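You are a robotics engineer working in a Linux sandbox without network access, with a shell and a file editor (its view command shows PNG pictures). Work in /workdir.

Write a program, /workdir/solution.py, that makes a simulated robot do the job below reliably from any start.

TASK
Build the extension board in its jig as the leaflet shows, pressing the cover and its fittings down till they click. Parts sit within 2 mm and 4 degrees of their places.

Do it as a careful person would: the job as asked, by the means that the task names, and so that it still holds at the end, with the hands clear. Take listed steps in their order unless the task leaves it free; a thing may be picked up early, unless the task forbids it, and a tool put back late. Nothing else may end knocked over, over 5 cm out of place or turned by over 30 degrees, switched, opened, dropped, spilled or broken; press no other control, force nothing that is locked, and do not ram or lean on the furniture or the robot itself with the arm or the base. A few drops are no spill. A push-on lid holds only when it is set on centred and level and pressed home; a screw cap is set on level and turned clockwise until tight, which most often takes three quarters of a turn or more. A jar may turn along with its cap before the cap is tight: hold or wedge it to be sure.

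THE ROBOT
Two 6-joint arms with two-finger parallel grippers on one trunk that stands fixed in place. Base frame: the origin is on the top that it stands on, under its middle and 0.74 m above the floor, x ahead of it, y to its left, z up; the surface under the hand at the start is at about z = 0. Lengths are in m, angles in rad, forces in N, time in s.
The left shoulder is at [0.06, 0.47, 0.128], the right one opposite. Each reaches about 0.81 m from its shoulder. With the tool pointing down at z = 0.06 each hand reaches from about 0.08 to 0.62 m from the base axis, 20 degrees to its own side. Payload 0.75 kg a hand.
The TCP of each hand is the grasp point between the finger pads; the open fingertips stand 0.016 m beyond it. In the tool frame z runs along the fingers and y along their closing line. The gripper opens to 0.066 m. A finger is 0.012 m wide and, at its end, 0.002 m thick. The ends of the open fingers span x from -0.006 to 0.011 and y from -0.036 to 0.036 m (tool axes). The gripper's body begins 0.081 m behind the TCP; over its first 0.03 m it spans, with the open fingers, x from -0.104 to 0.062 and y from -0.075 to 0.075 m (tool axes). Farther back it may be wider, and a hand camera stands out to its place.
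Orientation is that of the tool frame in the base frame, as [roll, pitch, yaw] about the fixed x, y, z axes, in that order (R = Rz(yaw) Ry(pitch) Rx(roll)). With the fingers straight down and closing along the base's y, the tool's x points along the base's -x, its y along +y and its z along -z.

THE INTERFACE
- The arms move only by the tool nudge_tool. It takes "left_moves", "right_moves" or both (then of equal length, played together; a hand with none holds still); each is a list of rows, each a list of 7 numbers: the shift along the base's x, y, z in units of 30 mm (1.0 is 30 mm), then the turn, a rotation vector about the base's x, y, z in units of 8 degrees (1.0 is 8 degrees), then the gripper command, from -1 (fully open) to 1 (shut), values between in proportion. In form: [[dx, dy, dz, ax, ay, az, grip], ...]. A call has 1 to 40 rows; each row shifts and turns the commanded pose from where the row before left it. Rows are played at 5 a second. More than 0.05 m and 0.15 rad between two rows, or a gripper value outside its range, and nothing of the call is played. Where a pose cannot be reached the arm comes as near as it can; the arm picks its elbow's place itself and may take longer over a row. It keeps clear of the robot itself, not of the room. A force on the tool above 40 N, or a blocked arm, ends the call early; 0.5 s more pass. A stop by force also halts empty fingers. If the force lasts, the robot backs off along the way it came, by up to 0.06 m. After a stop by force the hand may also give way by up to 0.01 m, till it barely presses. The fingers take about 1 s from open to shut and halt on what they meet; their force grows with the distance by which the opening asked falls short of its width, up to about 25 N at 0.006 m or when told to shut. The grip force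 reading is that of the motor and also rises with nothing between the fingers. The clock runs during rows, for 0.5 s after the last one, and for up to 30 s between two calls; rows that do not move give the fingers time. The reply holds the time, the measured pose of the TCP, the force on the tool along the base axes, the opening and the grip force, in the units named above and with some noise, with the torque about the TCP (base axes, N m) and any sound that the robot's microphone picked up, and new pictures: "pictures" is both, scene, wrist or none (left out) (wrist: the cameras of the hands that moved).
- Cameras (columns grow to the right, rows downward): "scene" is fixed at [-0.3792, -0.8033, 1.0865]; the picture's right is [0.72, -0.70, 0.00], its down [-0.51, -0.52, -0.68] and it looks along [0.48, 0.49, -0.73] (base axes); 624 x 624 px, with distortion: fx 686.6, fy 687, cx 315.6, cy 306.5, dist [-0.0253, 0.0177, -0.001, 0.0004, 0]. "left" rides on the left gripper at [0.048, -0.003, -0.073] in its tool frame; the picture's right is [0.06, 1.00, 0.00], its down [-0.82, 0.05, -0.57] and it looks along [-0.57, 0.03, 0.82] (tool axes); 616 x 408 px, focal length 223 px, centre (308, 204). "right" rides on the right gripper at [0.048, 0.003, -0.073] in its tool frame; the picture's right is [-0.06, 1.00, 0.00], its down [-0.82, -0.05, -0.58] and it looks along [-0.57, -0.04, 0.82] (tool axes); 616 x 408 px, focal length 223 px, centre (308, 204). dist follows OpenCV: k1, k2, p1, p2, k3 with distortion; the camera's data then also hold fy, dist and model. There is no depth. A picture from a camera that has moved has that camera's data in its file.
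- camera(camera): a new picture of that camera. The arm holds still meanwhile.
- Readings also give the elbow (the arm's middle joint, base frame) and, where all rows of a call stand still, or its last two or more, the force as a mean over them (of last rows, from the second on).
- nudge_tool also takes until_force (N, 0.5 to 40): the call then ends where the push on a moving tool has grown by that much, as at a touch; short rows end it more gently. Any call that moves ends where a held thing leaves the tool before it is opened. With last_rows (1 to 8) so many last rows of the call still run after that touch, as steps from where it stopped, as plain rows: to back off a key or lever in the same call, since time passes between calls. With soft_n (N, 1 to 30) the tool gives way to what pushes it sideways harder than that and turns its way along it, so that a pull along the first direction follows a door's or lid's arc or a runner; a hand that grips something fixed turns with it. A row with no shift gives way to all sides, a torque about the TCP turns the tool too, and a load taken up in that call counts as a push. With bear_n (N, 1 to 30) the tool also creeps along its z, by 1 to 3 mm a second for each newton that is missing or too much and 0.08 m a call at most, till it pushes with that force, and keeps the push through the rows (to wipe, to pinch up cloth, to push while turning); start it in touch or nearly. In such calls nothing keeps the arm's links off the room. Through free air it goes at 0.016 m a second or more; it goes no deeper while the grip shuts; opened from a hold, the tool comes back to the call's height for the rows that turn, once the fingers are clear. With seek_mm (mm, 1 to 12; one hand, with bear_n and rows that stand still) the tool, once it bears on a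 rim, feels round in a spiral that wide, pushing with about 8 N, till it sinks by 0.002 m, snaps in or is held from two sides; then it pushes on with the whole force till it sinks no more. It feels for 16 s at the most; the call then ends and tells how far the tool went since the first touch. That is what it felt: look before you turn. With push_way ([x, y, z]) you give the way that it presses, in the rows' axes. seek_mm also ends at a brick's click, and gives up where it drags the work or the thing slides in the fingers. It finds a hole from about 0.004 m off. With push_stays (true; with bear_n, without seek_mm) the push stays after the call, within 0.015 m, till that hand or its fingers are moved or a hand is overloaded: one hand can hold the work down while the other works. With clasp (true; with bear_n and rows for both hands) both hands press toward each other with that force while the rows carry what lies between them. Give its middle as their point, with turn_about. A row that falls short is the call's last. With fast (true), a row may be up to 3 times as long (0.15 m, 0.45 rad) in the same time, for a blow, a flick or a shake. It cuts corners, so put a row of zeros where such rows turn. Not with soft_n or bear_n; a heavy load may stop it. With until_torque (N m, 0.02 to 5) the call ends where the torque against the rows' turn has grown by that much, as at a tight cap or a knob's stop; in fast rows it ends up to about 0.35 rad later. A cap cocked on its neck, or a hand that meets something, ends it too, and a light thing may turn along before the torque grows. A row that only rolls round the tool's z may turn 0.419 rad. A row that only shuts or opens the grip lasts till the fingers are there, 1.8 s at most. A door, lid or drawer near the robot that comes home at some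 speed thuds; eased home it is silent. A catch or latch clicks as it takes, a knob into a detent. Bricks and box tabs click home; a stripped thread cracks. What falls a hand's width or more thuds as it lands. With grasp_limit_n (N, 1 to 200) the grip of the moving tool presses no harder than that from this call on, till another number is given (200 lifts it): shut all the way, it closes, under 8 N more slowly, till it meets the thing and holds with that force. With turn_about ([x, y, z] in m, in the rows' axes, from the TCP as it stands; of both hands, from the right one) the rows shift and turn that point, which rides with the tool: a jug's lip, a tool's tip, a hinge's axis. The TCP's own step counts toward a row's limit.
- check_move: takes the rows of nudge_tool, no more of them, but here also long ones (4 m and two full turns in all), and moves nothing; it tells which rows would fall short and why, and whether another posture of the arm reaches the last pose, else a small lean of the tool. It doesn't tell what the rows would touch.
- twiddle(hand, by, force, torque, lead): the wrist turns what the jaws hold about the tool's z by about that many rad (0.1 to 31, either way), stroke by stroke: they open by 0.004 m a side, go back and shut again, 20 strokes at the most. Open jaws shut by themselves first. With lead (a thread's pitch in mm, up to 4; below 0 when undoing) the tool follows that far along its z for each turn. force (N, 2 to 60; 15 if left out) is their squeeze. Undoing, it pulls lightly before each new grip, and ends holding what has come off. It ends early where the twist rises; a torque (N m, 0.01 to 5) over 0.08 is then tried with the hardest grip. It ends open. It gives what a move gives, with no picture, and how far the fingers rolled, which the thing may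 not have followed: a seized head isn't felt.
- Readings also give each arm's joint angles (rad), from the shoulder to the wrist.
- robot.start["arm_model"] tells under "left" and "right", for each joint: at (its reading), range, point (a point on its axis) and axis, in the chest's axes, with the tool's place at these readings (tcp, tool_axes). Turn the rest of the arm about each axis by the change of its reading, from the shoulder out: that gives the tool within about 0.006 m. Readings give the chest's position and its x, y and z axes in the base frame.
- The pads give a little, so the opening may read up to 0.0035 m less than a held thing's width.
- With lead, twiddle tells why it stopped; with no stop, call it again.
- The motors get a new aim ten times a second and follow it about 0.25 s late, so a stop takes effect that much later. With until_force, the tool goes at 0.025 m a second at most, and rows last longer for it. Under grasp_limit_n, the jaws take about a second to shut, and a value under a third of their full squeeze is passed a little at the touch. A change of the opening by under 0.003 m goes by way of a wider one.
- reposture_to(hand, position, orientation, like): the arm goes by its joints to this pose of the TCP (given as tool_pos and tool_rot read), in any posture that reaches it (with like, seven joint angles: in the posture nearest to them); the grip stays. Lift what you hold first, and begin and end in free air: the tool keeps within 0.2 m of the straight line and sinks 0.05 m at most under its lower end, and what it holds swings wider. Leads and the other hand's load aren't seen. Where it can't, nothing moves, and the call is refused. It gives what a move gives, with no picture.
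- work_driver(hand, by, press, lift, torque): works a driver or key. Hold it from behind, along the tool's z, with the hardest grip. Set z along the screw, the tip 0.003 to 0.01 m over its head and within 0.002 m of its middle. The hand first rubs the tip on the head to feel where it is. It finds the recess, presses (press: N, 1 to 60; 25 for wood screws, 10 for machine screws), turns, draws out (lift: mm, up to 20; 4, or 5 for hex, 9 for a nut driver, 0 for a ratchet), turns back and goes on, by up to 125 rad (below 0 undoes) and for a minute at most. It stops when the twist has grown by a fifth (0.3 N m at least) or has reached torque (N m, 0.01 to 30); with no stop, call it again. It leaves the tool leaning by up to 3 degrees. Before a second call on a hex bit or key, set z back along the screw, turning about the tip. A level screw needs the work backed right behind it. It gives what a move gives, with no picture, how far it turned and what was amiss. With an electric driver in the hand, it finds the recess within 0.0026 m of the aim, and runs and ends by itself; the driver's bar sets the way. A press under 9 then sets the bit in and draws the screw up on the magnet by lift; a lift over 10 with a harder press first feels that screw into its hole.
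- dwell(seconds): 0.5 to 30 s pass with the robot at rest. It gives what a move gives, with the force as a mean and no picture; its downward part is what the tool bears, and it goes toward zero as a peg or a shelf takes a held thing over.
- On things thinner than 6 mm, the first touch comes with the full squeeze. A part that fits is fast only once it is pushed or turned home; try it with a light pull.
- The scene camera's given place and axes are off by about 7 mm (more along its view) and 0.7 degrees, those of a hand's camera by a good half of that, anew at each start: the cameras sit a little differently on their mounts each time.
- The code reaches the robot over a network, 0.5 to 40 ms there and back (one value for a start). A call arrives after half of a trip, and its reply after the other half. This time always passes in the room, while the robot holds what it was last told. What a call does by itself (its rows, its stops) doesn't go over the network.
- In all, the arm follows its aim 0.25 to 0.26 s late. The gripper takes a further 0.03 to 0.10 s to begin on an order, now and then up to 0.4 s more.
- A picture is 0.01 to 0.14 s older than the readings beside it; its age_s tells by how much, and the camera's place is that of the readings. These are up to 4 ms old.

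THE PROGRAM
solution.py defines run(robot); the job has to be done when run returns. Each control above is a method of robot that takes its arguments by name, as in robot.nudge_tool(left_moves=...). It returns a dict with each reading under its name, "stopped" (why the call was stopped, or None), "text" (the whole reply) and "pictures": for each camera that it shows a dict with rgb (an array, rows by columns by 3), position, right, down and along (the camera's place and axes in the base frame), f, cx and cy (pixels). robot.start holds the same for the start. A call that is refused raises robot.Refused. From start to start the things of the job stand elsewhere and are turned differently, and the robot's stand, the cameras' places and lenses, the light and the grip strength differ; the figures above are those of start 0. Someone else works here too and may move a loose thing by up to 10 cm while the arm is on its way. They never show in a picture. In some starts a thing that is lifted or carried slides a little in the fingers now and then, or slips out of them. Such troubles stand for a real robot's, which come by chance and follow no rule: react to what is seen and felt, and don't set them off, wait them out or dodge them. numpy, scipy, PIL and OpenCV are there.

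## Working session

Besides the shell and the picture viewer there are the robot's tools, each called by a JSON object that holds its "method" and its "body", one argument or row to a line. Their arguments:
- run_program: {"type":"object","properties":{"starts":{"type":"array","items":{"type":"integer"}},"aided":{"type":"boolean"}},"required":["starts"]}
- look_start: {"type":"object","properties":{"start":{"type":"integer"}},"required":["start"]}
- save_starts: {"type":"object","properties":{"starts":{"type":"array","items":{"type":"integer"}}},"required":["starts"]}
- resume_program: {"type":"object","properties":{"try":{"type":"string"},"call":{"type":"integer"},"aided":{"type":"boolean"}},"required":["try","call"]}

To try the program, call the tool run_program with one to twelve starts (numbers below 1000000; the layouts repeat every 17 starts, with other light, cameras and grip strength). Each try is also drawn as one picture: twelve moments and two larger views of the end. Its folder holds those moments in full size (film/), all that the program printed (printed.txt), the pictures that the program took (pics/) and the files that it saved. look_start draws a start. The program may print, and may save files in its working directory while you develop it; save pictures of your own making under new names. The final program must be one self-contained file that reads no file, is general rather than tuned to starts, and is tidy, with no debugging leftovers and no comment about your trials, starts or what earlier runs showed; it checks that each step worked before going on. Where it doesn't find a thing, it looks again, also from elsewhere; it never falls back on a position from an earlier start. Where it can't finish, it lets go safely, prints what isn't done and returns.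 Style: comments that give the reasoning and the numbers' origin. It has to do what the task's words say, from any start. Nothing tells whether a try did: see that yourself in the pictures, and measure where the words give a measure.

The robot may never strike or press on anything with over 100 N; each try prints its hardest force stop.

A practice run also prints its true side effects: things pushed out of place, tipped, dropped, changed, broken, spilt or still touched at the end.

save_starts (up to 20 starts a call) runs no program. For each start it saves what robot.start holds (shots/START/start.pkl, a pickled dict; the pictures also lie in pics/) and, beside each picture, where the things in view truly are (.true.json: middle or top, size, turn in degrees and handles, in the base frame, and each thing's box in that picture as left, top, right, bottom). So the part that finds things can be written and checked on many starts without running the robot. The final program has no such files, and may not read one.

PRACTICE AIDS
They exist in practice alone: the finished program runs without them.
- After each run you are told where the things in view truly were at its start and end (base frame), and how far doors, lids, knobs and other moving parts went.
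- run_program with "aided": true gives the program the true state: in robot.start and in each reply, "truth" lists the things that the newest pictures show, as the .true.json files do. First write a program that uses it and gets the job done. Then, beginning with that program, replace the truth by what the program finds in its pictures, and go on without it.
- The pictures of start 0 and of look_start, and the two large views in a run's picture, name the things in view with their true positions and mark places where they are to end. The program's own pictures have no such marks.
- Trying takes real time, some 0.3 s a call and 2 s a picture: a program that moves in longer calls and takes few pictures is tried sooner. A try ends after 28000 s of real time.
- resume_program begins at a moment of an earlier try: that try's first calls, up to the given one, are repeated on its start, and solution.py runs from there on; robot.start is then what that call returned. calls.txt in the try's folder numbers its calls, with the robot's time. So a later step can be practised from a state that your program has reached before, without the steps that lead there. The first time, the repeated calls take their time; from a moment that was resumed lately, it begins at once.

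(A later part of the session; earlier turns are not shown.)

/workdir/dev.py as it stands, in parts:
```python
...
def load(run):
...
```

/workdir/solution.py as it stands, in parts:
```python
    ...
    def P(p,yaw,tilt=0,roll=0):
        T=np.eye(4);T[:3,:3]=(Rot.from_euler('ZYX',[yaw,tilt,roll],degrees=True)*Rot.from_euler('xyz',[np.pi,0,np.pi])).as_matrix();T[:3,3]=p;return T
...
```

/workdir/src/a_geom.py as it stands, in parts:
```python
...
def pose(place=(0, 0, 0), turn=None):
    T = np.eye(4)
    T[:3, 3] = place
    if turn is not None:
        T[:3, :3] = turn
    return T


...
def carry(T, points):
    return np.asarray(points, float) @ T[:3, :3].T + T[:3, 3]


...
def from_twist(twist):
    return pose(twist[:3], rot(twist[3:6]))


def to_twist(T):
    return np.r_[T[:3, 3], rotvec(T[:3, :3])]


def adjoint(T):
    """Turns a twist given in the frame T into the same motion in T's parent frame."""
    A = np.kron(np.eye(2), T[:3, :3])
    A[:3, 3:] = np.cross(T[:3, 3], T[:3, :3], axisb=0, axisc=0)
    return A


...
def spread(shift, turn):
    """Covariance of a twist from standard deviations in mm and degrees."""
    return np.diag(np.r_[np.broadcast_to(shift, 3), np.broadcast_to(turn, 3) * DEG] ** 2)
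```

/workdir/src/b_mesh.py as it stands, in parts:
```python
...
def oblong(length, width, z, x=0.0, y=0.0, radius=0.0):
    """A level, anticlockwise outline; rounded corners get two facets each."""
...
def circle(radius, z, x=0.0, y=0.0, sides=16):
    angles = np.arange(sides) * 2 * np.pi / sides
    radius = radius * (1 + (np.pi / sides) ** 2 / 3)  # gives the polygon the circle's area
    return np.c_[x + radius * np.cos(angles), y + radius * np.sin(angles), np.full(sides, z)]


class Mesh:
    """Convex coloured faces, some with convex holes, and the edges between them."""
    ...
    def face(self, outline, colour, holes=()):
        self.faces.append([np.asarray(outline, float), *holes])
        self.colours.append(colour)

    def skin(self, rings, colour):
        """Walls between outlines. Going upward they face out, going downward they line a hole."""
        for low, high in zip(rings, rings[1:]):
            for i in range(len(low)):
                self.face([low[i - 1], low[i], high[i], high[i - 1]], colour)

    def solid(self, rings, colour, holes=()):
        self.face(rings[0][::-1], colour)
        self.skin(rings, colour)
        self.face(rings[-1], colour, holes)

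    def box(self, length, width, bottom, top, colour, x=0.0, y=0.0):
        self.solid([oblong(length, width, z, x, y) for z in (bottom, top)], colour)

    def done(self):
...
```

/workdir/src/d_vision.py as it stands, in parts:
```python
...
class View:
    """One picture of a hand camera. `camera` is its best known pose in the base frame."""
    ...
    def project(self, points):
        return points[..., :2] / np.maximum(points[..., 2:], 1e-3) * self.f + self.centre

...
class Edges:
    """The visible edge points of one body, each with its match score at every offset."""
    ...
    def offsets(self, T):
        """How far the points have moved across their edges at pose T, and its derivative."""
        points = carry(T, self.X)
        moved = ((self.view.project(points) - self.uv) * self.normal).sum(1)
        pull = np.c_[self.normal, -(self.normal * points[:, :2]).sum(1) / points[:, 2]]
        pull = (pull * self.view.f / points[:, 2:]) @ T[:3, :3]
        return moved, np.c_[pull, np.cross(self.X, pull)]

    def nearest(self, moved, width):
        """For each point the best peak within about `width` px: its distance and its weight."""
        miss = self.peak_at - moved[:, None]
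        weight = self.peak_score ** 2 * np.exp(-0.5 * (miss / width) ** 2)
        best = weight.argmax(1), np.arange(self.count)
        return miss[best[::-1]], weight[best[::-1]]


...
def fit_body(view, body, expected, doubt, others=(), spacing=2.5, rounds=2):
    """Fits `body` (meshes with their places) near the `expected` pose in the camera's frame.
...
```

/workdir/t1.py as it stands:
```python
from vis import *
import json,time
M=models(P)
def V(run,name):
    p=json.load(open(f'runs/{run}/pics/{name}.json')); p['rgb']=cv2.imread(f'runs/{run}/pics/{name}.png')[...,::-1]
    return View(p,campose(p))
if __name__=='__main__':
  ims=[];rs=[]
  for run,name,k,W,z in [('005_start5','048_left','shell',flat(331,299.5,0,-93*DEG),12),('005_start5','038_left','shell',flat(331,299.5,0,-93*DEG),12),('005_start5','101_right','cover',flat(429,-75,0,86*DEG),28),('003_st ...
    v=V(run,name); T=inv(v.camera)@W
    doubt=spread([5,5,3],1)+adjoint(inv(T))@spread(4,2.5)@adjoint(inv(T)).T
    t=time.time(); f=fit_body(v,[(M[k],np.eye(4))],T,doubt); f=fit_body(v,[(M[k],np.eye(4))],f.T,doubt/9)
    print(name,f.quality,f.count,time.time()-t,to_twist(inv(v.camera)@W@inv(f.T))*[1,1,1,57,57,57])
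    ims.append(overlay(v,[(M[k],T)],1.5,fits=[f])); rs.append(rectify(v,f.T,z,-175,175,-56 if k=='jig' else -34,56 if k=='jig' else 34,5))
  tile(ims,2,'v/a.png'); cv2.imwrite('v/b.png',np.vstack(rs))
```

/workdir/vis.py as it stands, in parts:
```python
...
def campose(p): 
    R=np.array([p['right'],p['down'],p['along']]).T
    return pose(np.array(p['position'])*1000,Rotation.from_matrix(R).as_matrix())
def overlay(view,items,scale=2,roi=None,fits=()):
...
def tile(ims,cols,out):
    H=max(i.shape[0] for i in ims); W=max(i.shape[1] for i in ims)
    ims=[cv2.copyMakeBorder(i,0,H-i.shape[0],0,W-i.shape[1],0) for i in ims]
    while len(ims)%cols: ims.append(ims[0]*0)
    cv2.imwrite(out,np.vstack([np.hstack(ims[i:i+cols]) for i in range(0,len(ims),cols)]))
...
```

View /workdir/v/a.png

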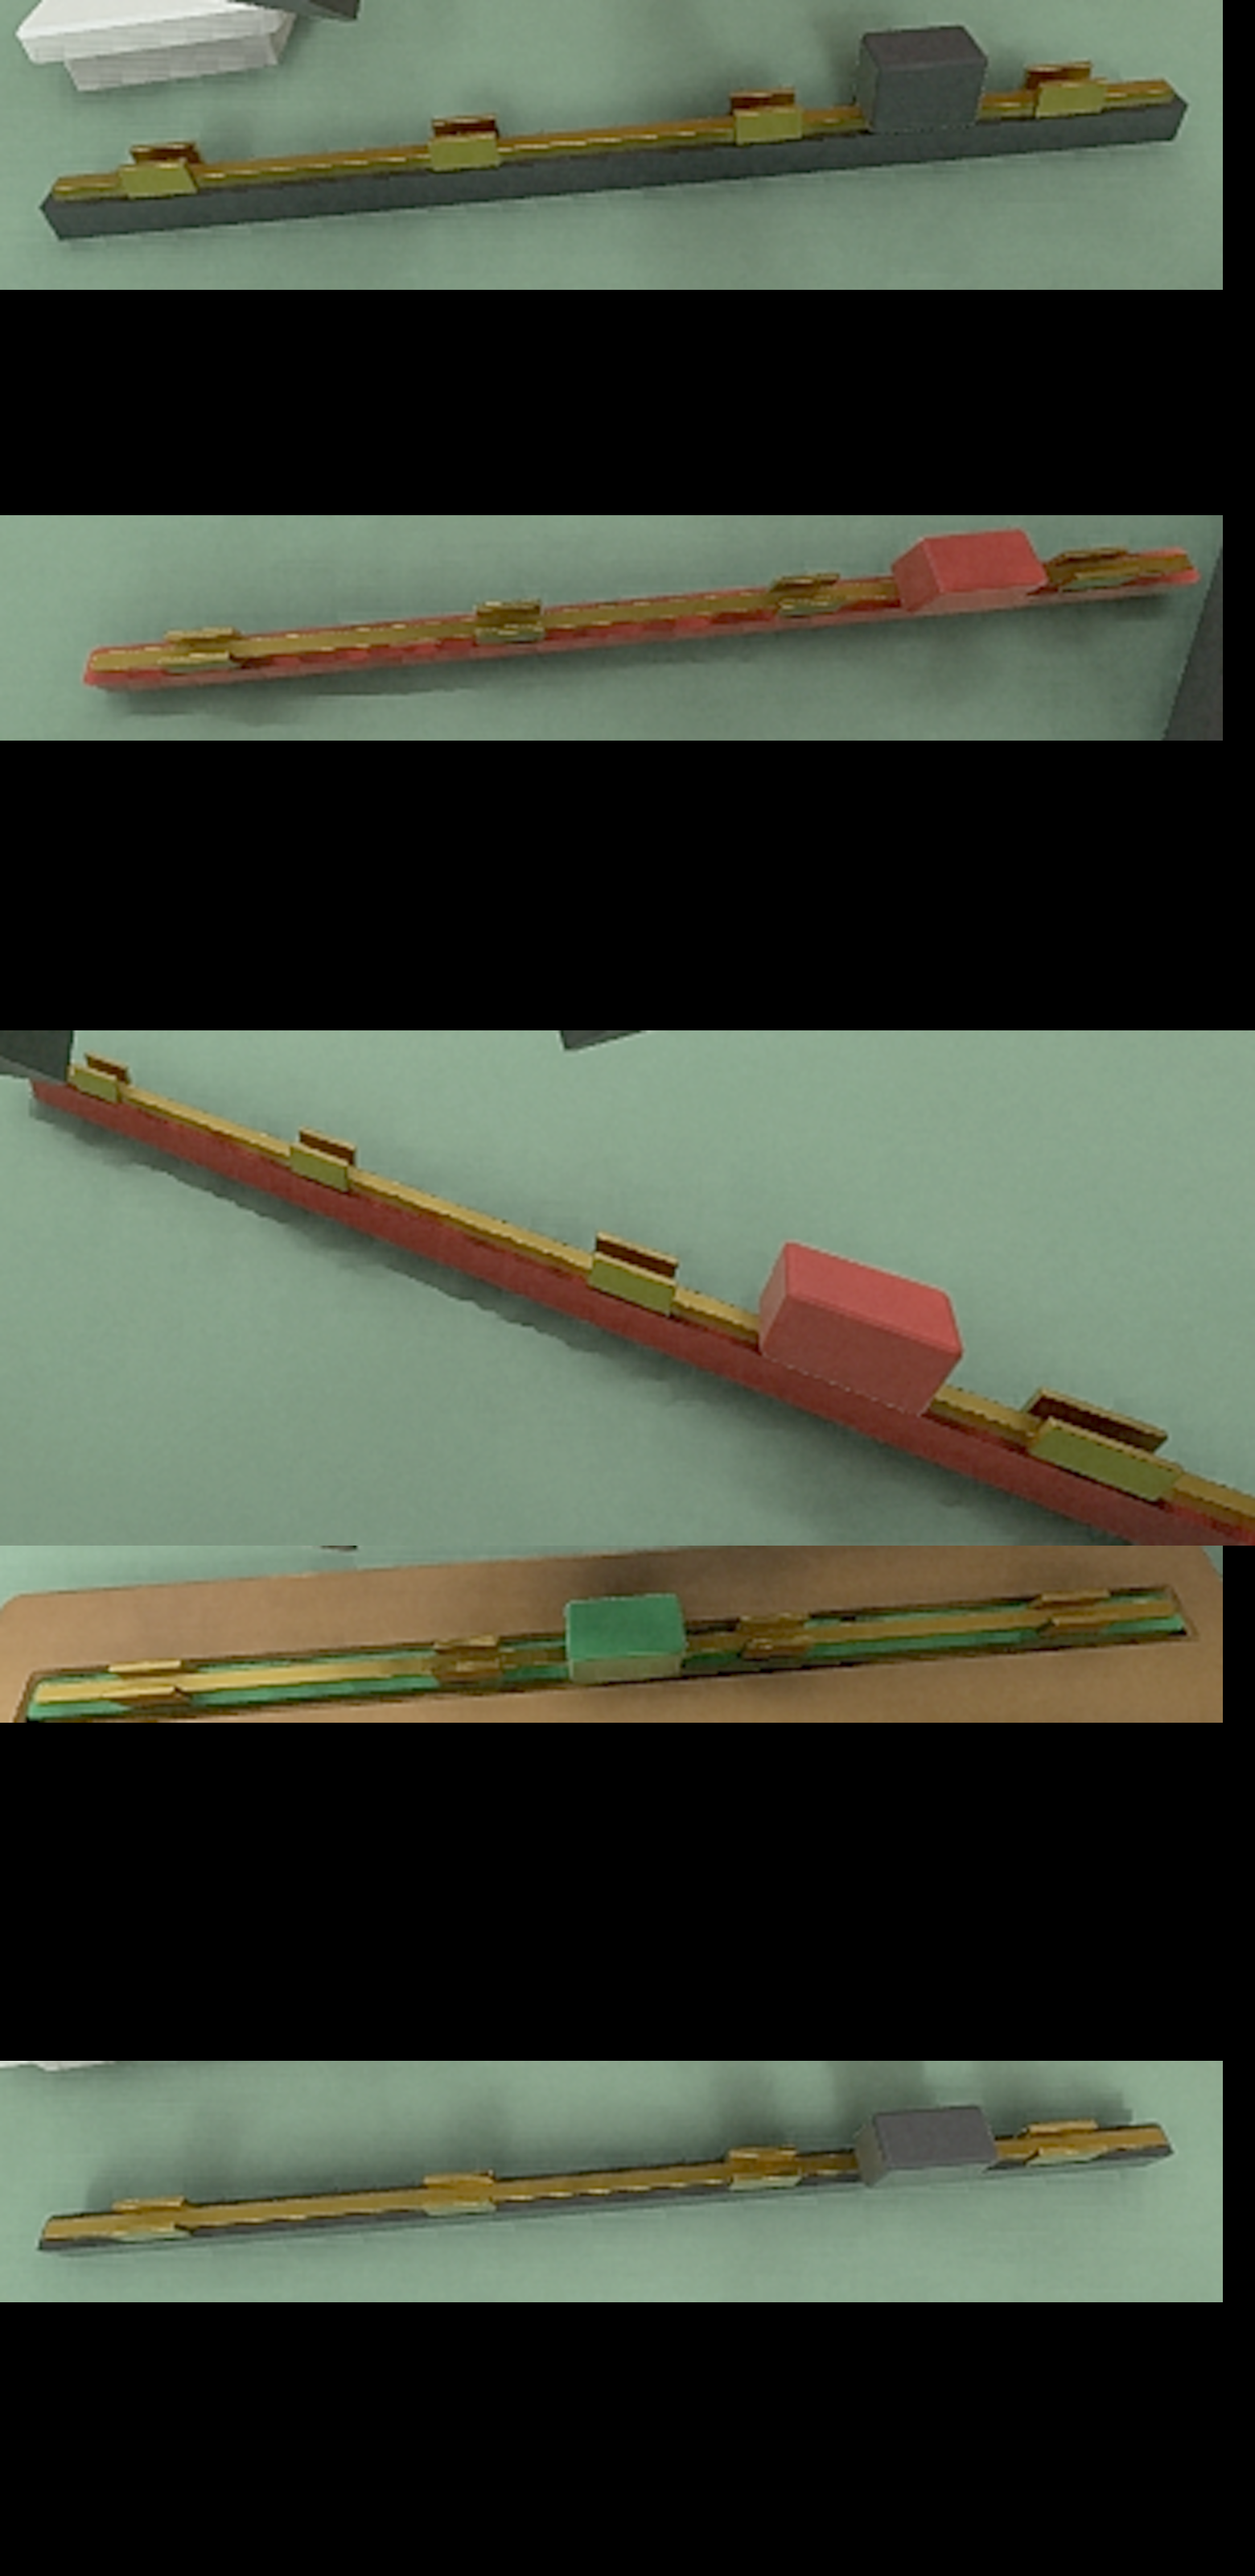

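View /workdir/v/b.png

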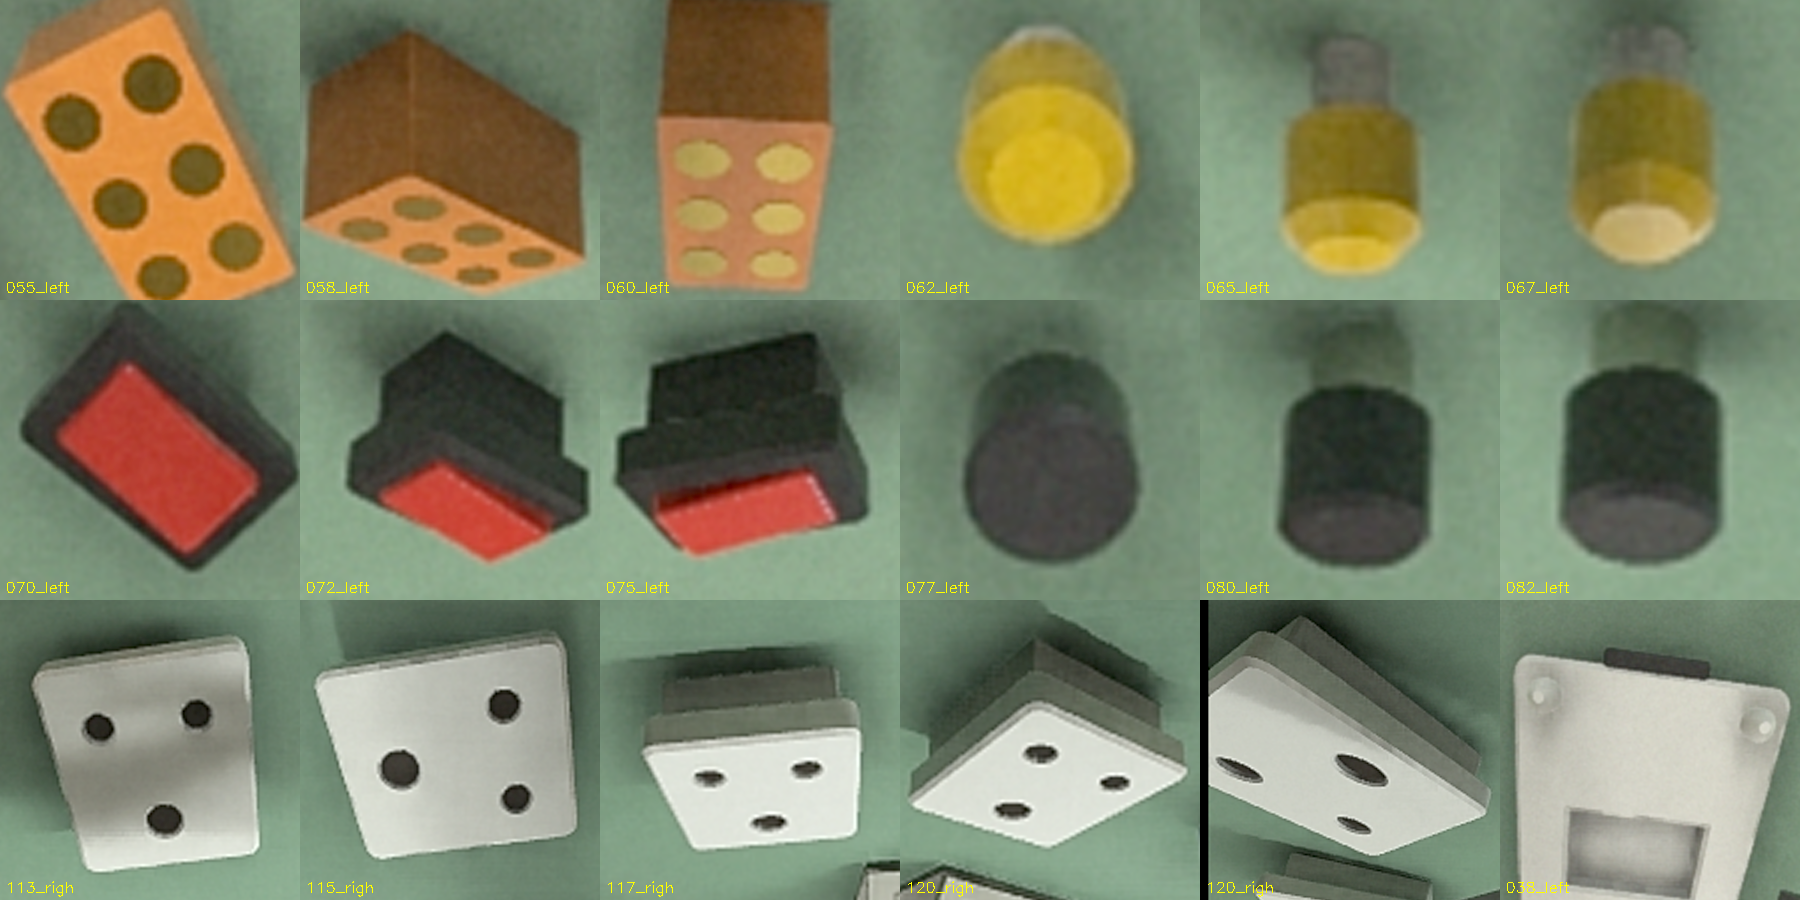

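```bash
cd /workdir; python3 - <<'E'
import cv2,numpy as np
def c(n,x0,y0,x1,y1,k):
    im=cv2.imread(f'runs/005_start5/pics/{n}.png')[y0:y1,x0:x1]
    im=cv2.resize(im,None,fx=k,fy=k,interpolation=cv2.INTER_CUBIC)[::-1,::-1]
    return (255*(im/255.)**0.7).astype(np.uint8)
from vis import tile
tile([c('011_left',180,0,380,170,3),c('017_left',200,20,440,180,2.5),c('027_left',330,0,570,170,2.5),c('105_right',60,0,300,200,2.5),c('108_right',210,130,410,260,3),c('050_left',240,100,400,240,3.5),c('035_left',200,30,400,190,3),c('053_left',150,90,370,200,2.7),c('043_left',210,30,410,190,3)],3,'v/a.png')
E
```

```text
(no output)
```

View /workdir/v/a.png

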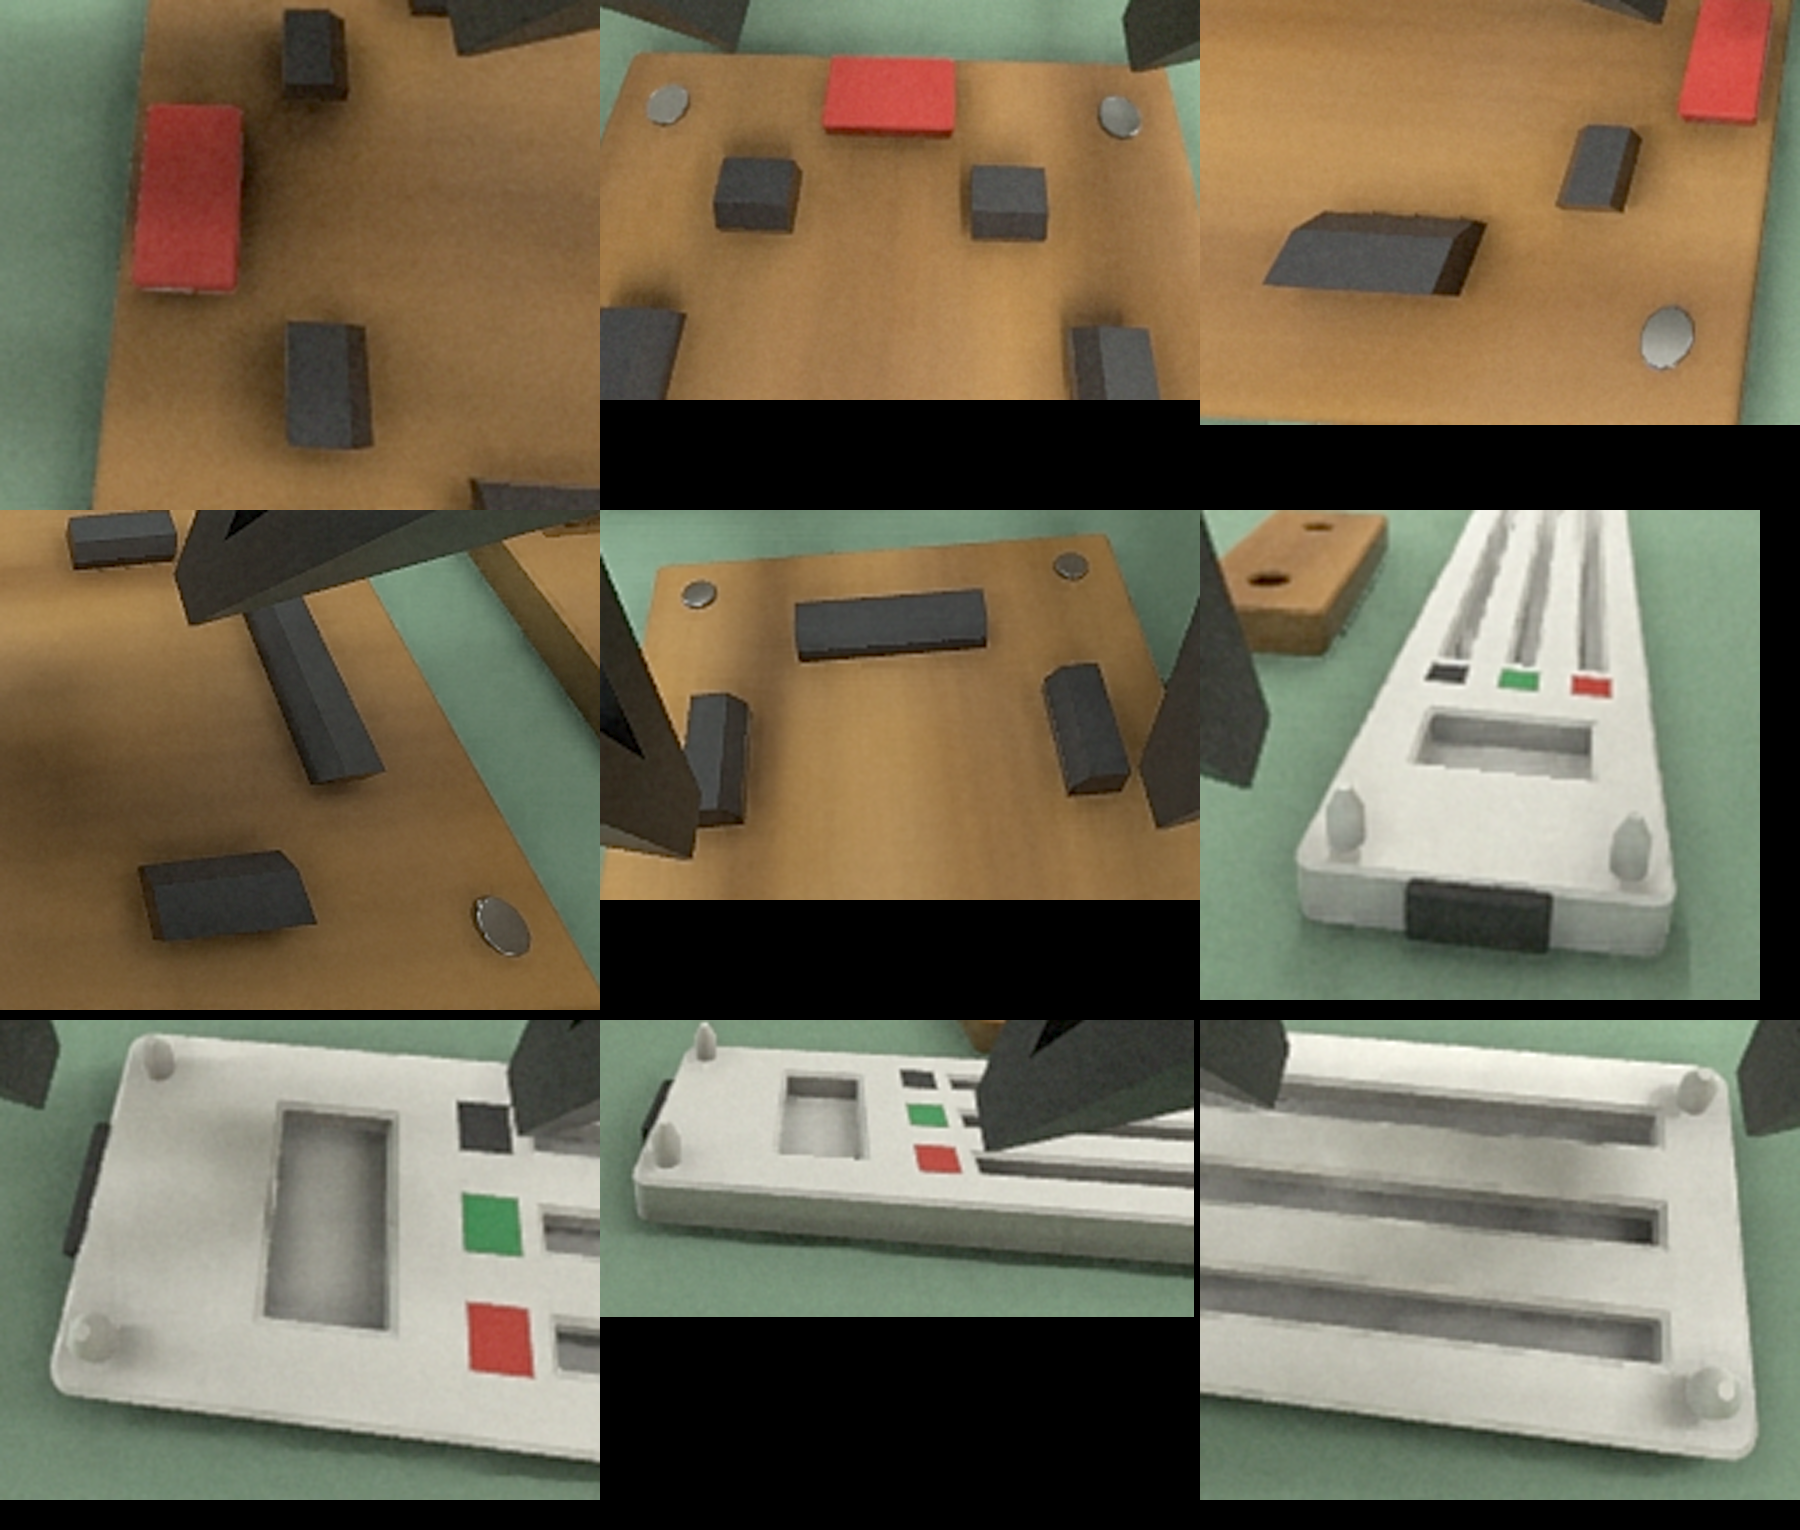

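```bash
cd /workdir; cat > pm.py <<'E'
"""parametric models for the bundle fit (development)"""
import sys; sys.path.insert(0,'/workdir/src')
from b_mesh import *
TABLE = (105, 140, 110)
WOOD, DARK, RED, STEEL = (160, 105, 45), (50, 48, 48), (195, 45, 40), (125, 120, 115)
WHITE, BLUE, ORANGE, YELLOW = (215, 213, 205), (70, 145, 220), (230, 130, 50), (220, 175, 30)
GREEN, BRASS = (40, 130, 55), (125, 105, 30)
def dim(c,k): return tuple(k*np.array(c))
P0=dict(
 jig=dict(l=332,w=110,h=10,r=2,sx=110,sl=24,iy=29.5,st=8,sh=9,ch=3,cw=2,ix=131.5,ew=40,ey=22,el=14,bx=-157,bl=14,bw=26,bh=3,lx=-69,ly=-46,ll=51,lw=11,scx=155,scy=45,scr=4),
 shell=dict(l=262,w=58,h=12,r=4,cx=30,cl=177,cw=6,cp=16,cd=7,ch=1,mx=-67,ms=9,px=-92,pl=19,pw=33,pd=7,gx=124.5,gy=22.5,gr=2.7,gh=18,gt=22,gtr=1,iw=21,io=3,ib=1,it=11),
 cover=dict(l=262,w=58,h=28,r=4,wx=30,wp=46,wl=34.5,ww=38.5,ch=1,t=4,sx=-79,sl=15,sw=23,hx=-109,hy=13.5,lr=4.2,fr=5.2,wall=3),
 strip=dict(l=176,w=5.2,h=7,rl=174,rw=2.4,rh=9,kp=46,kl=10,kw=5,kh=12,tl=17,tw=8,th=23,tx=46),
 terminal=dict(l=18,w=32,h=19,dx=4.5,dy=10,dr=2.9),
 socket=dict(l=40,w=46,h=19,r=3,bl=34,bw=38,bh=12,ey=11,er=3.5,px=9.5,py=-8,pr=2.7),
 switch=dict(l=19,w=28,h=19,bl=14,bw=22,bh=12,rl=12,rw=20,r0=19.5,r1=22),
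 fuse=dict(r=7,h=21,sr=4.7,sh=10),
 lens=dict(r=6,h=18,tr=3.8,th=20.5,sr=3.7,sh=9),
 stand=dict(l=200,w=100,h=12,r=3,sp=33,sl=178,sw=7,sd=7),
 block=dict(l=90,w=40,h=14,r=3,hx=22,hr=5,hr2=4),
)
def ring_box(m,l,w,z0,z1,col,x=0,y=0): m.box(l,w,z0,z1,col,x,y)
def jig(l,w,h,r,sx,sl,iy,st,sh,ch,cw,ix,ew,ey,el,bx,bl,bw,bh,lx,ly,ll,lw,scx,scy,scr):
    m=Mesh(); lab=oblong(ll,lw,h,lx,ly); sc=[circle(scr,h,a*scx,b*scy,10) for a in(1,-1) for b in(1,-1)]
    m.solid([oblong(l,w,z,radius=r) for z in (0,h)],WOOD,[lab]+sc); m.face(lab,RED)
    for s in sc: m.face(s,STEEL)
    for a in (1,-1):
        for b in (1,-1):
            m.solid([oblong(sl,st-c,z,a*sx,b*(iy+(st+c)/2)) for z,c in ((h,0),(h+sh-ch,0),(h+sh,cw))],DARK)
    for a,y,wd in ((1,0,ew),(-1,ey,el),(-1,-ey,el)):
        m.solid([oblong(st-c,wd,z,a*(ix+(st+c)/2),y) for z,c in ((h,0),(h+sh-ch,0),(h+sh,cw))],DARK)
    m.box(bl,bw,h,h+bh,RED,bx)
    return m.done()
def shell(l,w,h,r,cx,cl,cw,cp,cd,ch,mx,ms,px,pl,pw,pd,gx,gy,gr,gh,gt,gtr,iw,io,ib,it):
    m=Mesh(); holes=[]
    for L,W,x,y,d in [(cl,cw,cx,k*cp,cd) for k in(-1,0,1)]+[(pl,pw,px,0,pd)]:
        rings=[oblong(L+2*c,W+2*c,z,x,y) for z,c in ((h,ch),(h-ch,0),(h-d,0))]
        holes.append(rings[0]); m.skin(rings[:2],dim(WHITE,.9)); m.skin(rings[1:],dim(WHITE,.75)); m.face(rings[2],dim(WHITE,.55 if L>100 else .75))
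    for k,c in ((-1,RED),(0,GREEN),(1,DARK)):
        holes.append(oblong(ms,ms,h,mx,k*cp)); m.face(holes[-1],c)
    m.solid([oblong(l,w,z,radius=r) for z in (0,h)],WHITE,holes)
    for a in (1,-1):
        for b in (1,-1): m.solid([circle(q,z,a*gx,b*gy,8) for q,z in((gr,h),(gr,gh),(gtr,gt))],WHITE)
    m.box(io,iw,ib,it,DARK,-l/2-io/2)
    return m.done()
def cover(l,w,h,r,wx,wp,wl,ww,ch,t,sx,sl,sw,hx,hy,lr,fr,wall):
    m=Mesh(); holes=[]
    shapes=[[oblong(L+2*c,W+2*c,z,x) for z,c in ((h,ch),(h-ch,0),(h-t,0))] for L,W,x in [(wl,ww,wx+wp*k) for k in(-1.5,-.5,.5,1.5)]+[(sl,sw,sx)]]
    shapes+=[[circle(q+c,z,hx,y) for z,c in ((h,ch),(h-ch,0),(h-t,0))] for q,y in((lr,hy),(fr,-hy))]
    for rings in shapes:
        holes.append(rings[0]); m.skin(rings[:2],BLUE); m.skin(rings[1:],dim(BLUE,.7))
    rings=[oblong(l,w,z,radius=r) for z in (0,h)]
    m.skin(rings,BLUE); m.face(rings[1],BLUE,holes)
    inner=[oblong(l-2*wall,w-2*wall,z) for z in (h-t,0)]
    m.skin(inner,dim(BLUE,.3)); m.face(inner[1],(22,34,28))
    return m.done()
def strip(l,w,h,rl,rw,rh,kp,kl,kw,kh,tl,tw,th,tx,col=RED,side=-1):
    m=Mesh(); m.box(l,w,0,h,col); m.box(rl,rw,h,rh,BRASS)
    for k in (-1.5,-.5,.5,1.5): m.box(kl,kw,h,kh,BRASS,k*kp)
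    m.box(tl,tw,h,th,col,side*tx)
    return m.done()
def terminal(l,w,h,dx,dy,dr):
    m=Mesh(); dots=[circle(dr,h,a*dx,b*dy,10) for a in(1,-1) for b in(-1,0,1)]
    m.solid([oblong(l,w,z) for z in(0,h)],ORANGE,dots)
    for d in dots: m.face(d,BRASS)
    return m.done()
def socket(l,w,h,r,bl,bw,bh,ey,er,px,py,pr):
    m=Mesh(); dots=[circle(er,h,0,ey,12),circle(pr,h,px,py,12),circle(pr,h,-px,py,12)]
    m.box(bl,bw,0,bh,dim(WHITE,.7)); m.solid([oblong(l,w,z,radius=r) for z in(bh,h)],WHITE,dots)
    for d in dots: m.face(d,DARK)
    return m.done()
def switch(l,w,h,bl,bw,bh,rl,rw,r0,r1):
    m=Mesh(); m.box(bl,bw,0,bh,DARK); m.box(l,w,bh,h,DARK)
    top=oblong(rl,rw,0); top[:,2]=np.where(top[:,1]>0,r1,r0)
    m.solid([oblong(rl,rw,h-1),top],RED)
    return m.done()
def fuse(r,h,sr,sh):
    m=Mesh(); m.solid([circle(sr,z) for z in(0,sh)],(140,160,135)); m.solid([circle(r,z) for z in(sh,h)],DARK); return m.done()
def lens(r,h,tr,th,sr,sh):
    m=Mesh(); m.solid([circle(sr,z) for z in(0,sh)],(140,160,135)); m.solid([circle(q,z) for q,z in((r,sh),(r,h),(tr,th))],YELLOW); return m.done()
def stand(l,w,h,r,sp,sl,sw,sd):
    m=Mesh(); holes=[]
    for k in (-1,0,1):
        rings=[oblong(sl,sw,z,0,k*sp) for z in (h,h-sd)]; holes.append(rings[0]); m.skin(rings,dim(WOOD,.6)); m.face(rings[1],dim(WOOD,.3))
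    m.solid([oblong(l,w,z,radius=r) for z in(0,h)],WOOD,holes); return m.done()
def block(l,w,h,r,hx,hr,hr2):
    m=Mesh(); dots=[circle(hr,h,hx,0,12),circle(hr2,h,-hx,0,12)]
    m.solid([oblong(l,w,z,radius=r) for z in(0,h)],WOOD,dots)
    for d in dots: m.face(d,dim(WOOD,.25))
    return m.done()
def make(kind,P):
    if kind in('red','green','black'):
        return strip(**P['strip'],col=dict(red=RED,green=GREEN,black=DARK)[kind],side=dict(red=-1,green=0,black=1)[kind])
    return globals()[kind](**P[kind])
def group(kind): return 'strip' if kind in('red','green','black') else kind
E
python3 - <<'E'
from t1 import *
# finger silhouettes from the 006 finger pictures
L=dev.load('006_start0'); ims=[]
for n,k,r,note in L:
    if isinstance(note,tuple) and note[0]=='finger' and 'left' in r['pictures'] and note[1] in(-1,0,.7,1) and len(ims)<4:
        im=r['pictures']['left']['rgb'][...,::-1]; ims.append(cv2.resize((255*(im/255.)**.55).astype(np.uint8),None,fx=1.5,fy=1.5)); print(note,r['left_finger_gap'])
tile(ims,2,'v/a.png')
E
```

```text
('finger', -1) 0.0661
('finger', 0) 0.0331
('finger', 0.7) 0.0099
('finger', 1) 0.0
```

View /workdir/v/a.png

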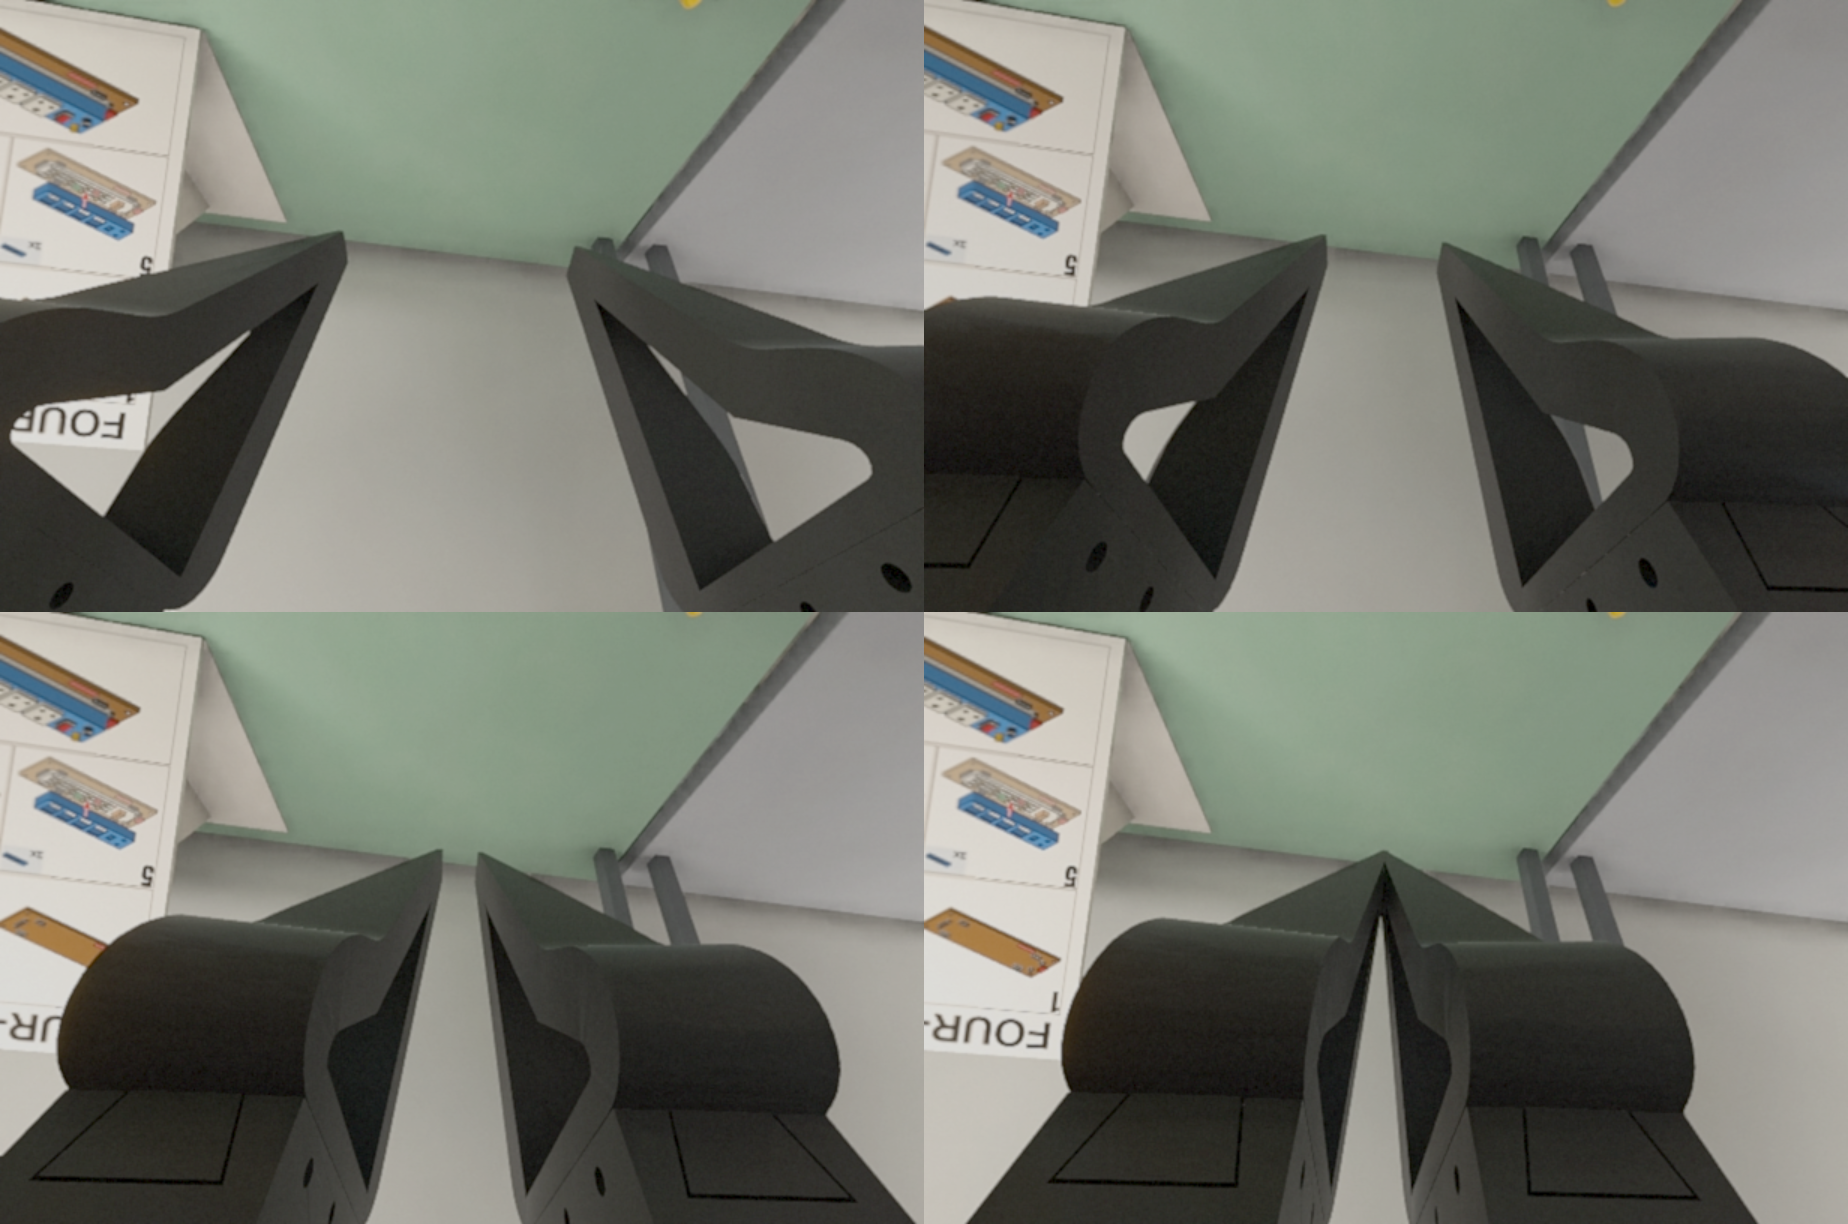

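```bash
cd /workdir; cat > bundle.py <<'E'
from vis import *
import pm, json, pickle, copy, time
def bundle(obs,poses,priors,P,build,sig,iters=4,reach=3,verbose=True,width=0.6):
    """obs: list of (view, key, spec, others); build(P,spec)-> body ; poses[key]; priors[key]=(T,cov); sig: name->prior sd (0 fixed)"""
    P=dict(P); P0=dict(P); names=[n for n in P if sig.get(n,sig.get('*',2))>0]; bias=0
    for it in range(iters):
        cache={}
        def B(spec,n=None):
            if (spec,n) not in cache: cache[spec,n]=build({**P,n:P[n]+0.0137} if n else P,spec)
            return cache[spec,n]
        N=len(names)+1; H=np.zeros((N,N)); g=np.zeros(N); blocks={}; Q=[]; R=[]
        for view,key,spec,others in obs:
            T=poses[key]; body=B(spec); e=Edges(view,body,T,list(others),reach+1,2.0,900)
            if e.count<8: continue
            moved,J=e.offsets(T); miss,w=e.nearest(moved,width*(2.5 if it==0 else 1.5 if it==1 else 1))
            Q.append(np.sqrt(w).mean()); R.append(np.sqrt((w*miss**2).sum()/w.sum()))
            w=w/0.25**2/(1+w.sum()/150)
            Jp=np.zeros((e.count,N)); Jp[:,-1]=e.brighter
            for i,n in enumerate(names):
                b2=B(spec,n); X=np.zeros_like(e.X)
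                for k,(m,pl) in enumerate(b2):
                    s=e.piece==k
                    X[s]=carry(pl,m.corners[e.edge[s]]+(m.successors[e.edge[s]]-m.corners[e.edge[s]])*e.share[s,None])
                Jp[:,i]=((X-e.X)*J[:,:3]).sum(1)/0.0137
            b=blocks.setdefault(key,[np.zeros((6,6)),np.zeros((6,N)),np.zeros(6)])
            b[0]+=J.T@(J*w[:,None]); b[1]+=J.T@(Jp*w[:,None]); b[2]+=J.T@(w*miss)
            H+=Jp.T@(Jp*w[:,None]); g+=Jp.T@(w*miss)
        for key,b in blocks.items():
            T0,C=priors[key]; S=np.linalg.inv(C); b[0]+=S; b[2]-=S@to_twist(inv(T0)@poses[key])
            Ai=np.linalg.inv(b[0]); H-=b[1].T@Ai@b[1]; g-=b[1].T@Ai@b[2]
        for i,n in enumerate(names):
            s=sig.get(n,sig.get('*',2)); H[i,i]+=1/s**2; g[i]-=(P[n]-P0[n])/s**2
        H[-1,-1]+=1/0.1**2
        d=np.linalg.solve(H,g); sd=np.sqrt(np.diag(np.linalg.inv(H)))
        for i,n in enumerate(names): P[n]+=d[i]
        for key,b in blocks.items(): poses[key]=poses[key]@from_twist(np.linalg.solve(b[0],b[2]-b[1]@d))
        if verbose: print(it,'n',len(Q),'q %.3f rms %.3f bias %.3f step %.2f'%(np.mean(Q),np.mean(R),d[-1],np.abs(d[:-1]).max()))
    print(' '.join('%s=%.2f(%.2f)'%(n,P[n],s) for n,s in zip(names,sd)))
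    return P
def toolpose(r,h): return pose(np.array(r[h+'_tool_pos'])*1000,Rotation.from_euler('xyz',r[h+'_tool_rot']).as_matrix())
E
cat > f1.py <<'E'
from bundle import *
F=dict(f0=5.3,b0=-4.3,i0=0.,o0=1.5, f1=9.9,b1=-9,i1=2.8,o1=6, f2=14.8,b2=-13.5,i2=4.5,o2=11.8, f3=19.5,b3=-18,i3=6,o3=17.,z0=16.)
def finger(P,s):
    m=Mesh(); rings=[]
    for k,z in ((3,-39),(2,-21),(1,-2),(0,P['z0'])):
        f,b,i,o=[P[c+str(k)] for c in 'fbio']
        r=np.array([[f,s*o,z],[b,s*o,z],[b,s*i,z],[f,s*i,z]]); rings.append(r if s>0 else r[::-1])
    m.solid(rings,(30,30,28)); m.done(); m.sharp[:]=False; return m
_c={}
def build(P,gap):
    k=tuple(P.values())
    if k not in _c: _c[k]=[finger(P,s) for s in (1,-1)]
    return [(m,pose((0,s*gap/2,0))) for m,s in zip(_c[k],(1,-1))]
def carriage(gap):
    return [np.array([[x,s*(gap/2+y),z] for x,z in ((18,-36),(27.5,-47),(29,-56),(22,-66),(-24,-66),(-19,-36)) for y in (4.5,26)]) for s in(1,-1)]
def mask(view,T,gap,full=None):
    m=np.zeros(view.rgb.shape[:2],np.uint8)
    for pts in carriage(gap)+([carry(pl,b.corners) for b,pl in build(full,gap)] if full else []):
        uv=view.project(carry(T,pts)); cv2.fillConvexPoly(m,cv2.convexHull(np.clip(uv,-3000,3000).round().astype(np.int32)),1)
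    view.hidden=cv2.dilate(m,np.ones((5,5),np.uint8))>0
if __name__=='__main__':
    obs=[];poses={};pri={}
    def add(key,r,h):
        p=r['pictures'][h]; v=View({**p,'rgb':p['rgb']},campose(p)); gap=round(r[h+'_finger_gap']*1000,1); T=inv(v.camera)@toolpose(r,h)
        C=adjoint(inv(T))@spread(2.5,.4)@adjoint(inv(T)).T
        if key not in poses:
            mask(v,T,gap); f=fit_body(v,build(F,gap),T,C); poses[key]=f.T; pri[key]=(T,C); print(key,'%.2f'%f.quality,end=' ')
        mask(v,poses[key],gap); obs.append((v,key,gap,()))
    for run in ('006_start0','006_start2','006_start7'):
        for n,k,r,note in dev.load(run):
            if isinstance(note,tuple) and note[0]=='finger' and note[1]<1: add((run,*r['pictures']),r,*r['pictures'])
    for s in range(17):
        if s in(0,2,7): continue
        r=pickle.load(open(f'shots/{s}/start.pkl','rb'))
        for h in('left','right'): add((s,h),r,h)
    P=bundle(obs,poses,pri,F,build,{'*':2,'z0':0},iters=6)
    D=np.array([to_twist(pri[k][0]@inv(poses[k]))*[1,1,1,57.3,57.3,57.3] for k in poses]); print(D[:6]); print(D.mean(0),D.std(0))
    for h in('left','right'): print(D[[k[1]==h for k in poses]].mean(0))
    pickle.dump((P,poses),open('v/finger.pkl','wb'))
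    ims=[]
    for i in (0,2,4,20):
        v,key,gap,_=obs[i]; mask(v,poses[key],gap,P); v2=copy.copy(v); v2.hidden=v.hidden*False; v2.rgb=v.rgb.copy(); v2.rgb[...,0]+=40*v.hidden
        ims.append(overlay(v2,[(m,poses[key]@pl) for m,pl in build(P,gap)],1.5))
    tile(ims,2,'v/a.png')
E
time python3 f1.py
```

```text
('006_start0', 'left') 0.46 ('006_start0', 'right') 0.47 ('006_start2', 'left') 0.52 ('006_start2', 'right') 0.47 ('006_start7', 'left') 0.55 ('006_start7', 'right') 0.49 (1, 'left') 0.56 (1, 'right') 0.52 (3, 'left') 0.41 (3, 'right') 0.48 (4, 'left') 0.53 (4, 'right') 0.57 (5, 'left') 0.49 (5, 'right') 0.30 (6, 'left') 0.48 (6, 'right') 0.59 (8, 'left') 0.48 (8, 'right') 0.49 (9, 'left') 0.51 (9, 'right') 0.44 (10, 'left') 0.48 (10, 'right') 0.43 (11, 'left') 0.54 (11, 'right') 0.53 (12, 'left') 0.52 (12, 'right') 0.47 (13, 'left') 0.53 (13, 'right') 0.52 (14, 'left') 0.56 (14, 'right') 0.39 (15, 'left') 0.55 (15, 'right') 0.48 (16, 'left') 0.22 (16, 'right') 0.35 0 n 64 q 0.536 rms 0.872 bias 0.103 step 3.18
1 n 64 q 0.520 rms 0.497 bias -0.395 step 3.08
2 n 64 q 0.464 rms 0.484 bias -0.068 step 2.11
3 n 64 q 0.516 rms 0.336 bias -0.177 step 0.88
4 n 64 q 0.521 rms 0.363 bias -0.182 step 0.94
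5 n 64 q 0.533 rms 0.359 bias -0.229 step 0.24
f0=7.12(0.38) b0=-3.75(0.38) i0=0.17(0.05) o0=1.24(0.08) f1=11.03(0.37) b1=-4.17(0.37) i1=0.81(0.04) o1=8.41(0.09) f2=14.68(0.37) b2=-11.93(0.37) i2=3.11(0.04) o2=17.25(0.08) f3=18.12(0.38) b3=-18.93(0.40) i3=5.25(0.08) o3=25.53(0.26)
[[ 0.58  2.62 -4.69 -0.16  0.25 -0.43]
 [-0.82  1.07 -1.44  0.37  0.13 -0.53]
 [ 2.86  2.63  6.68  0.25 -0.57 -0.71]
 [ 0.52  1.62 -2.67 -0.42  0.43 -0.17]
 [ 4.09  1.07 -3.07 -0.21  0.44  0.05]
 [-1.51 -0.83 -3.3  -0.46 -0.45  0.15]]
[ 0.22  1.27 -1.24 -0.11 -0.02 -0.06] [2.22 2.42 3.58 0.21 0.64 0.4 ]
[-0.14  1.38 -0.34 -0.08  0.13  0.02]
[ 0.58  1.15 -2.15 -0.13 -0.17 -0.14]
real	0m5.943s
user	0m6.894s
sys	0m0.460s
```

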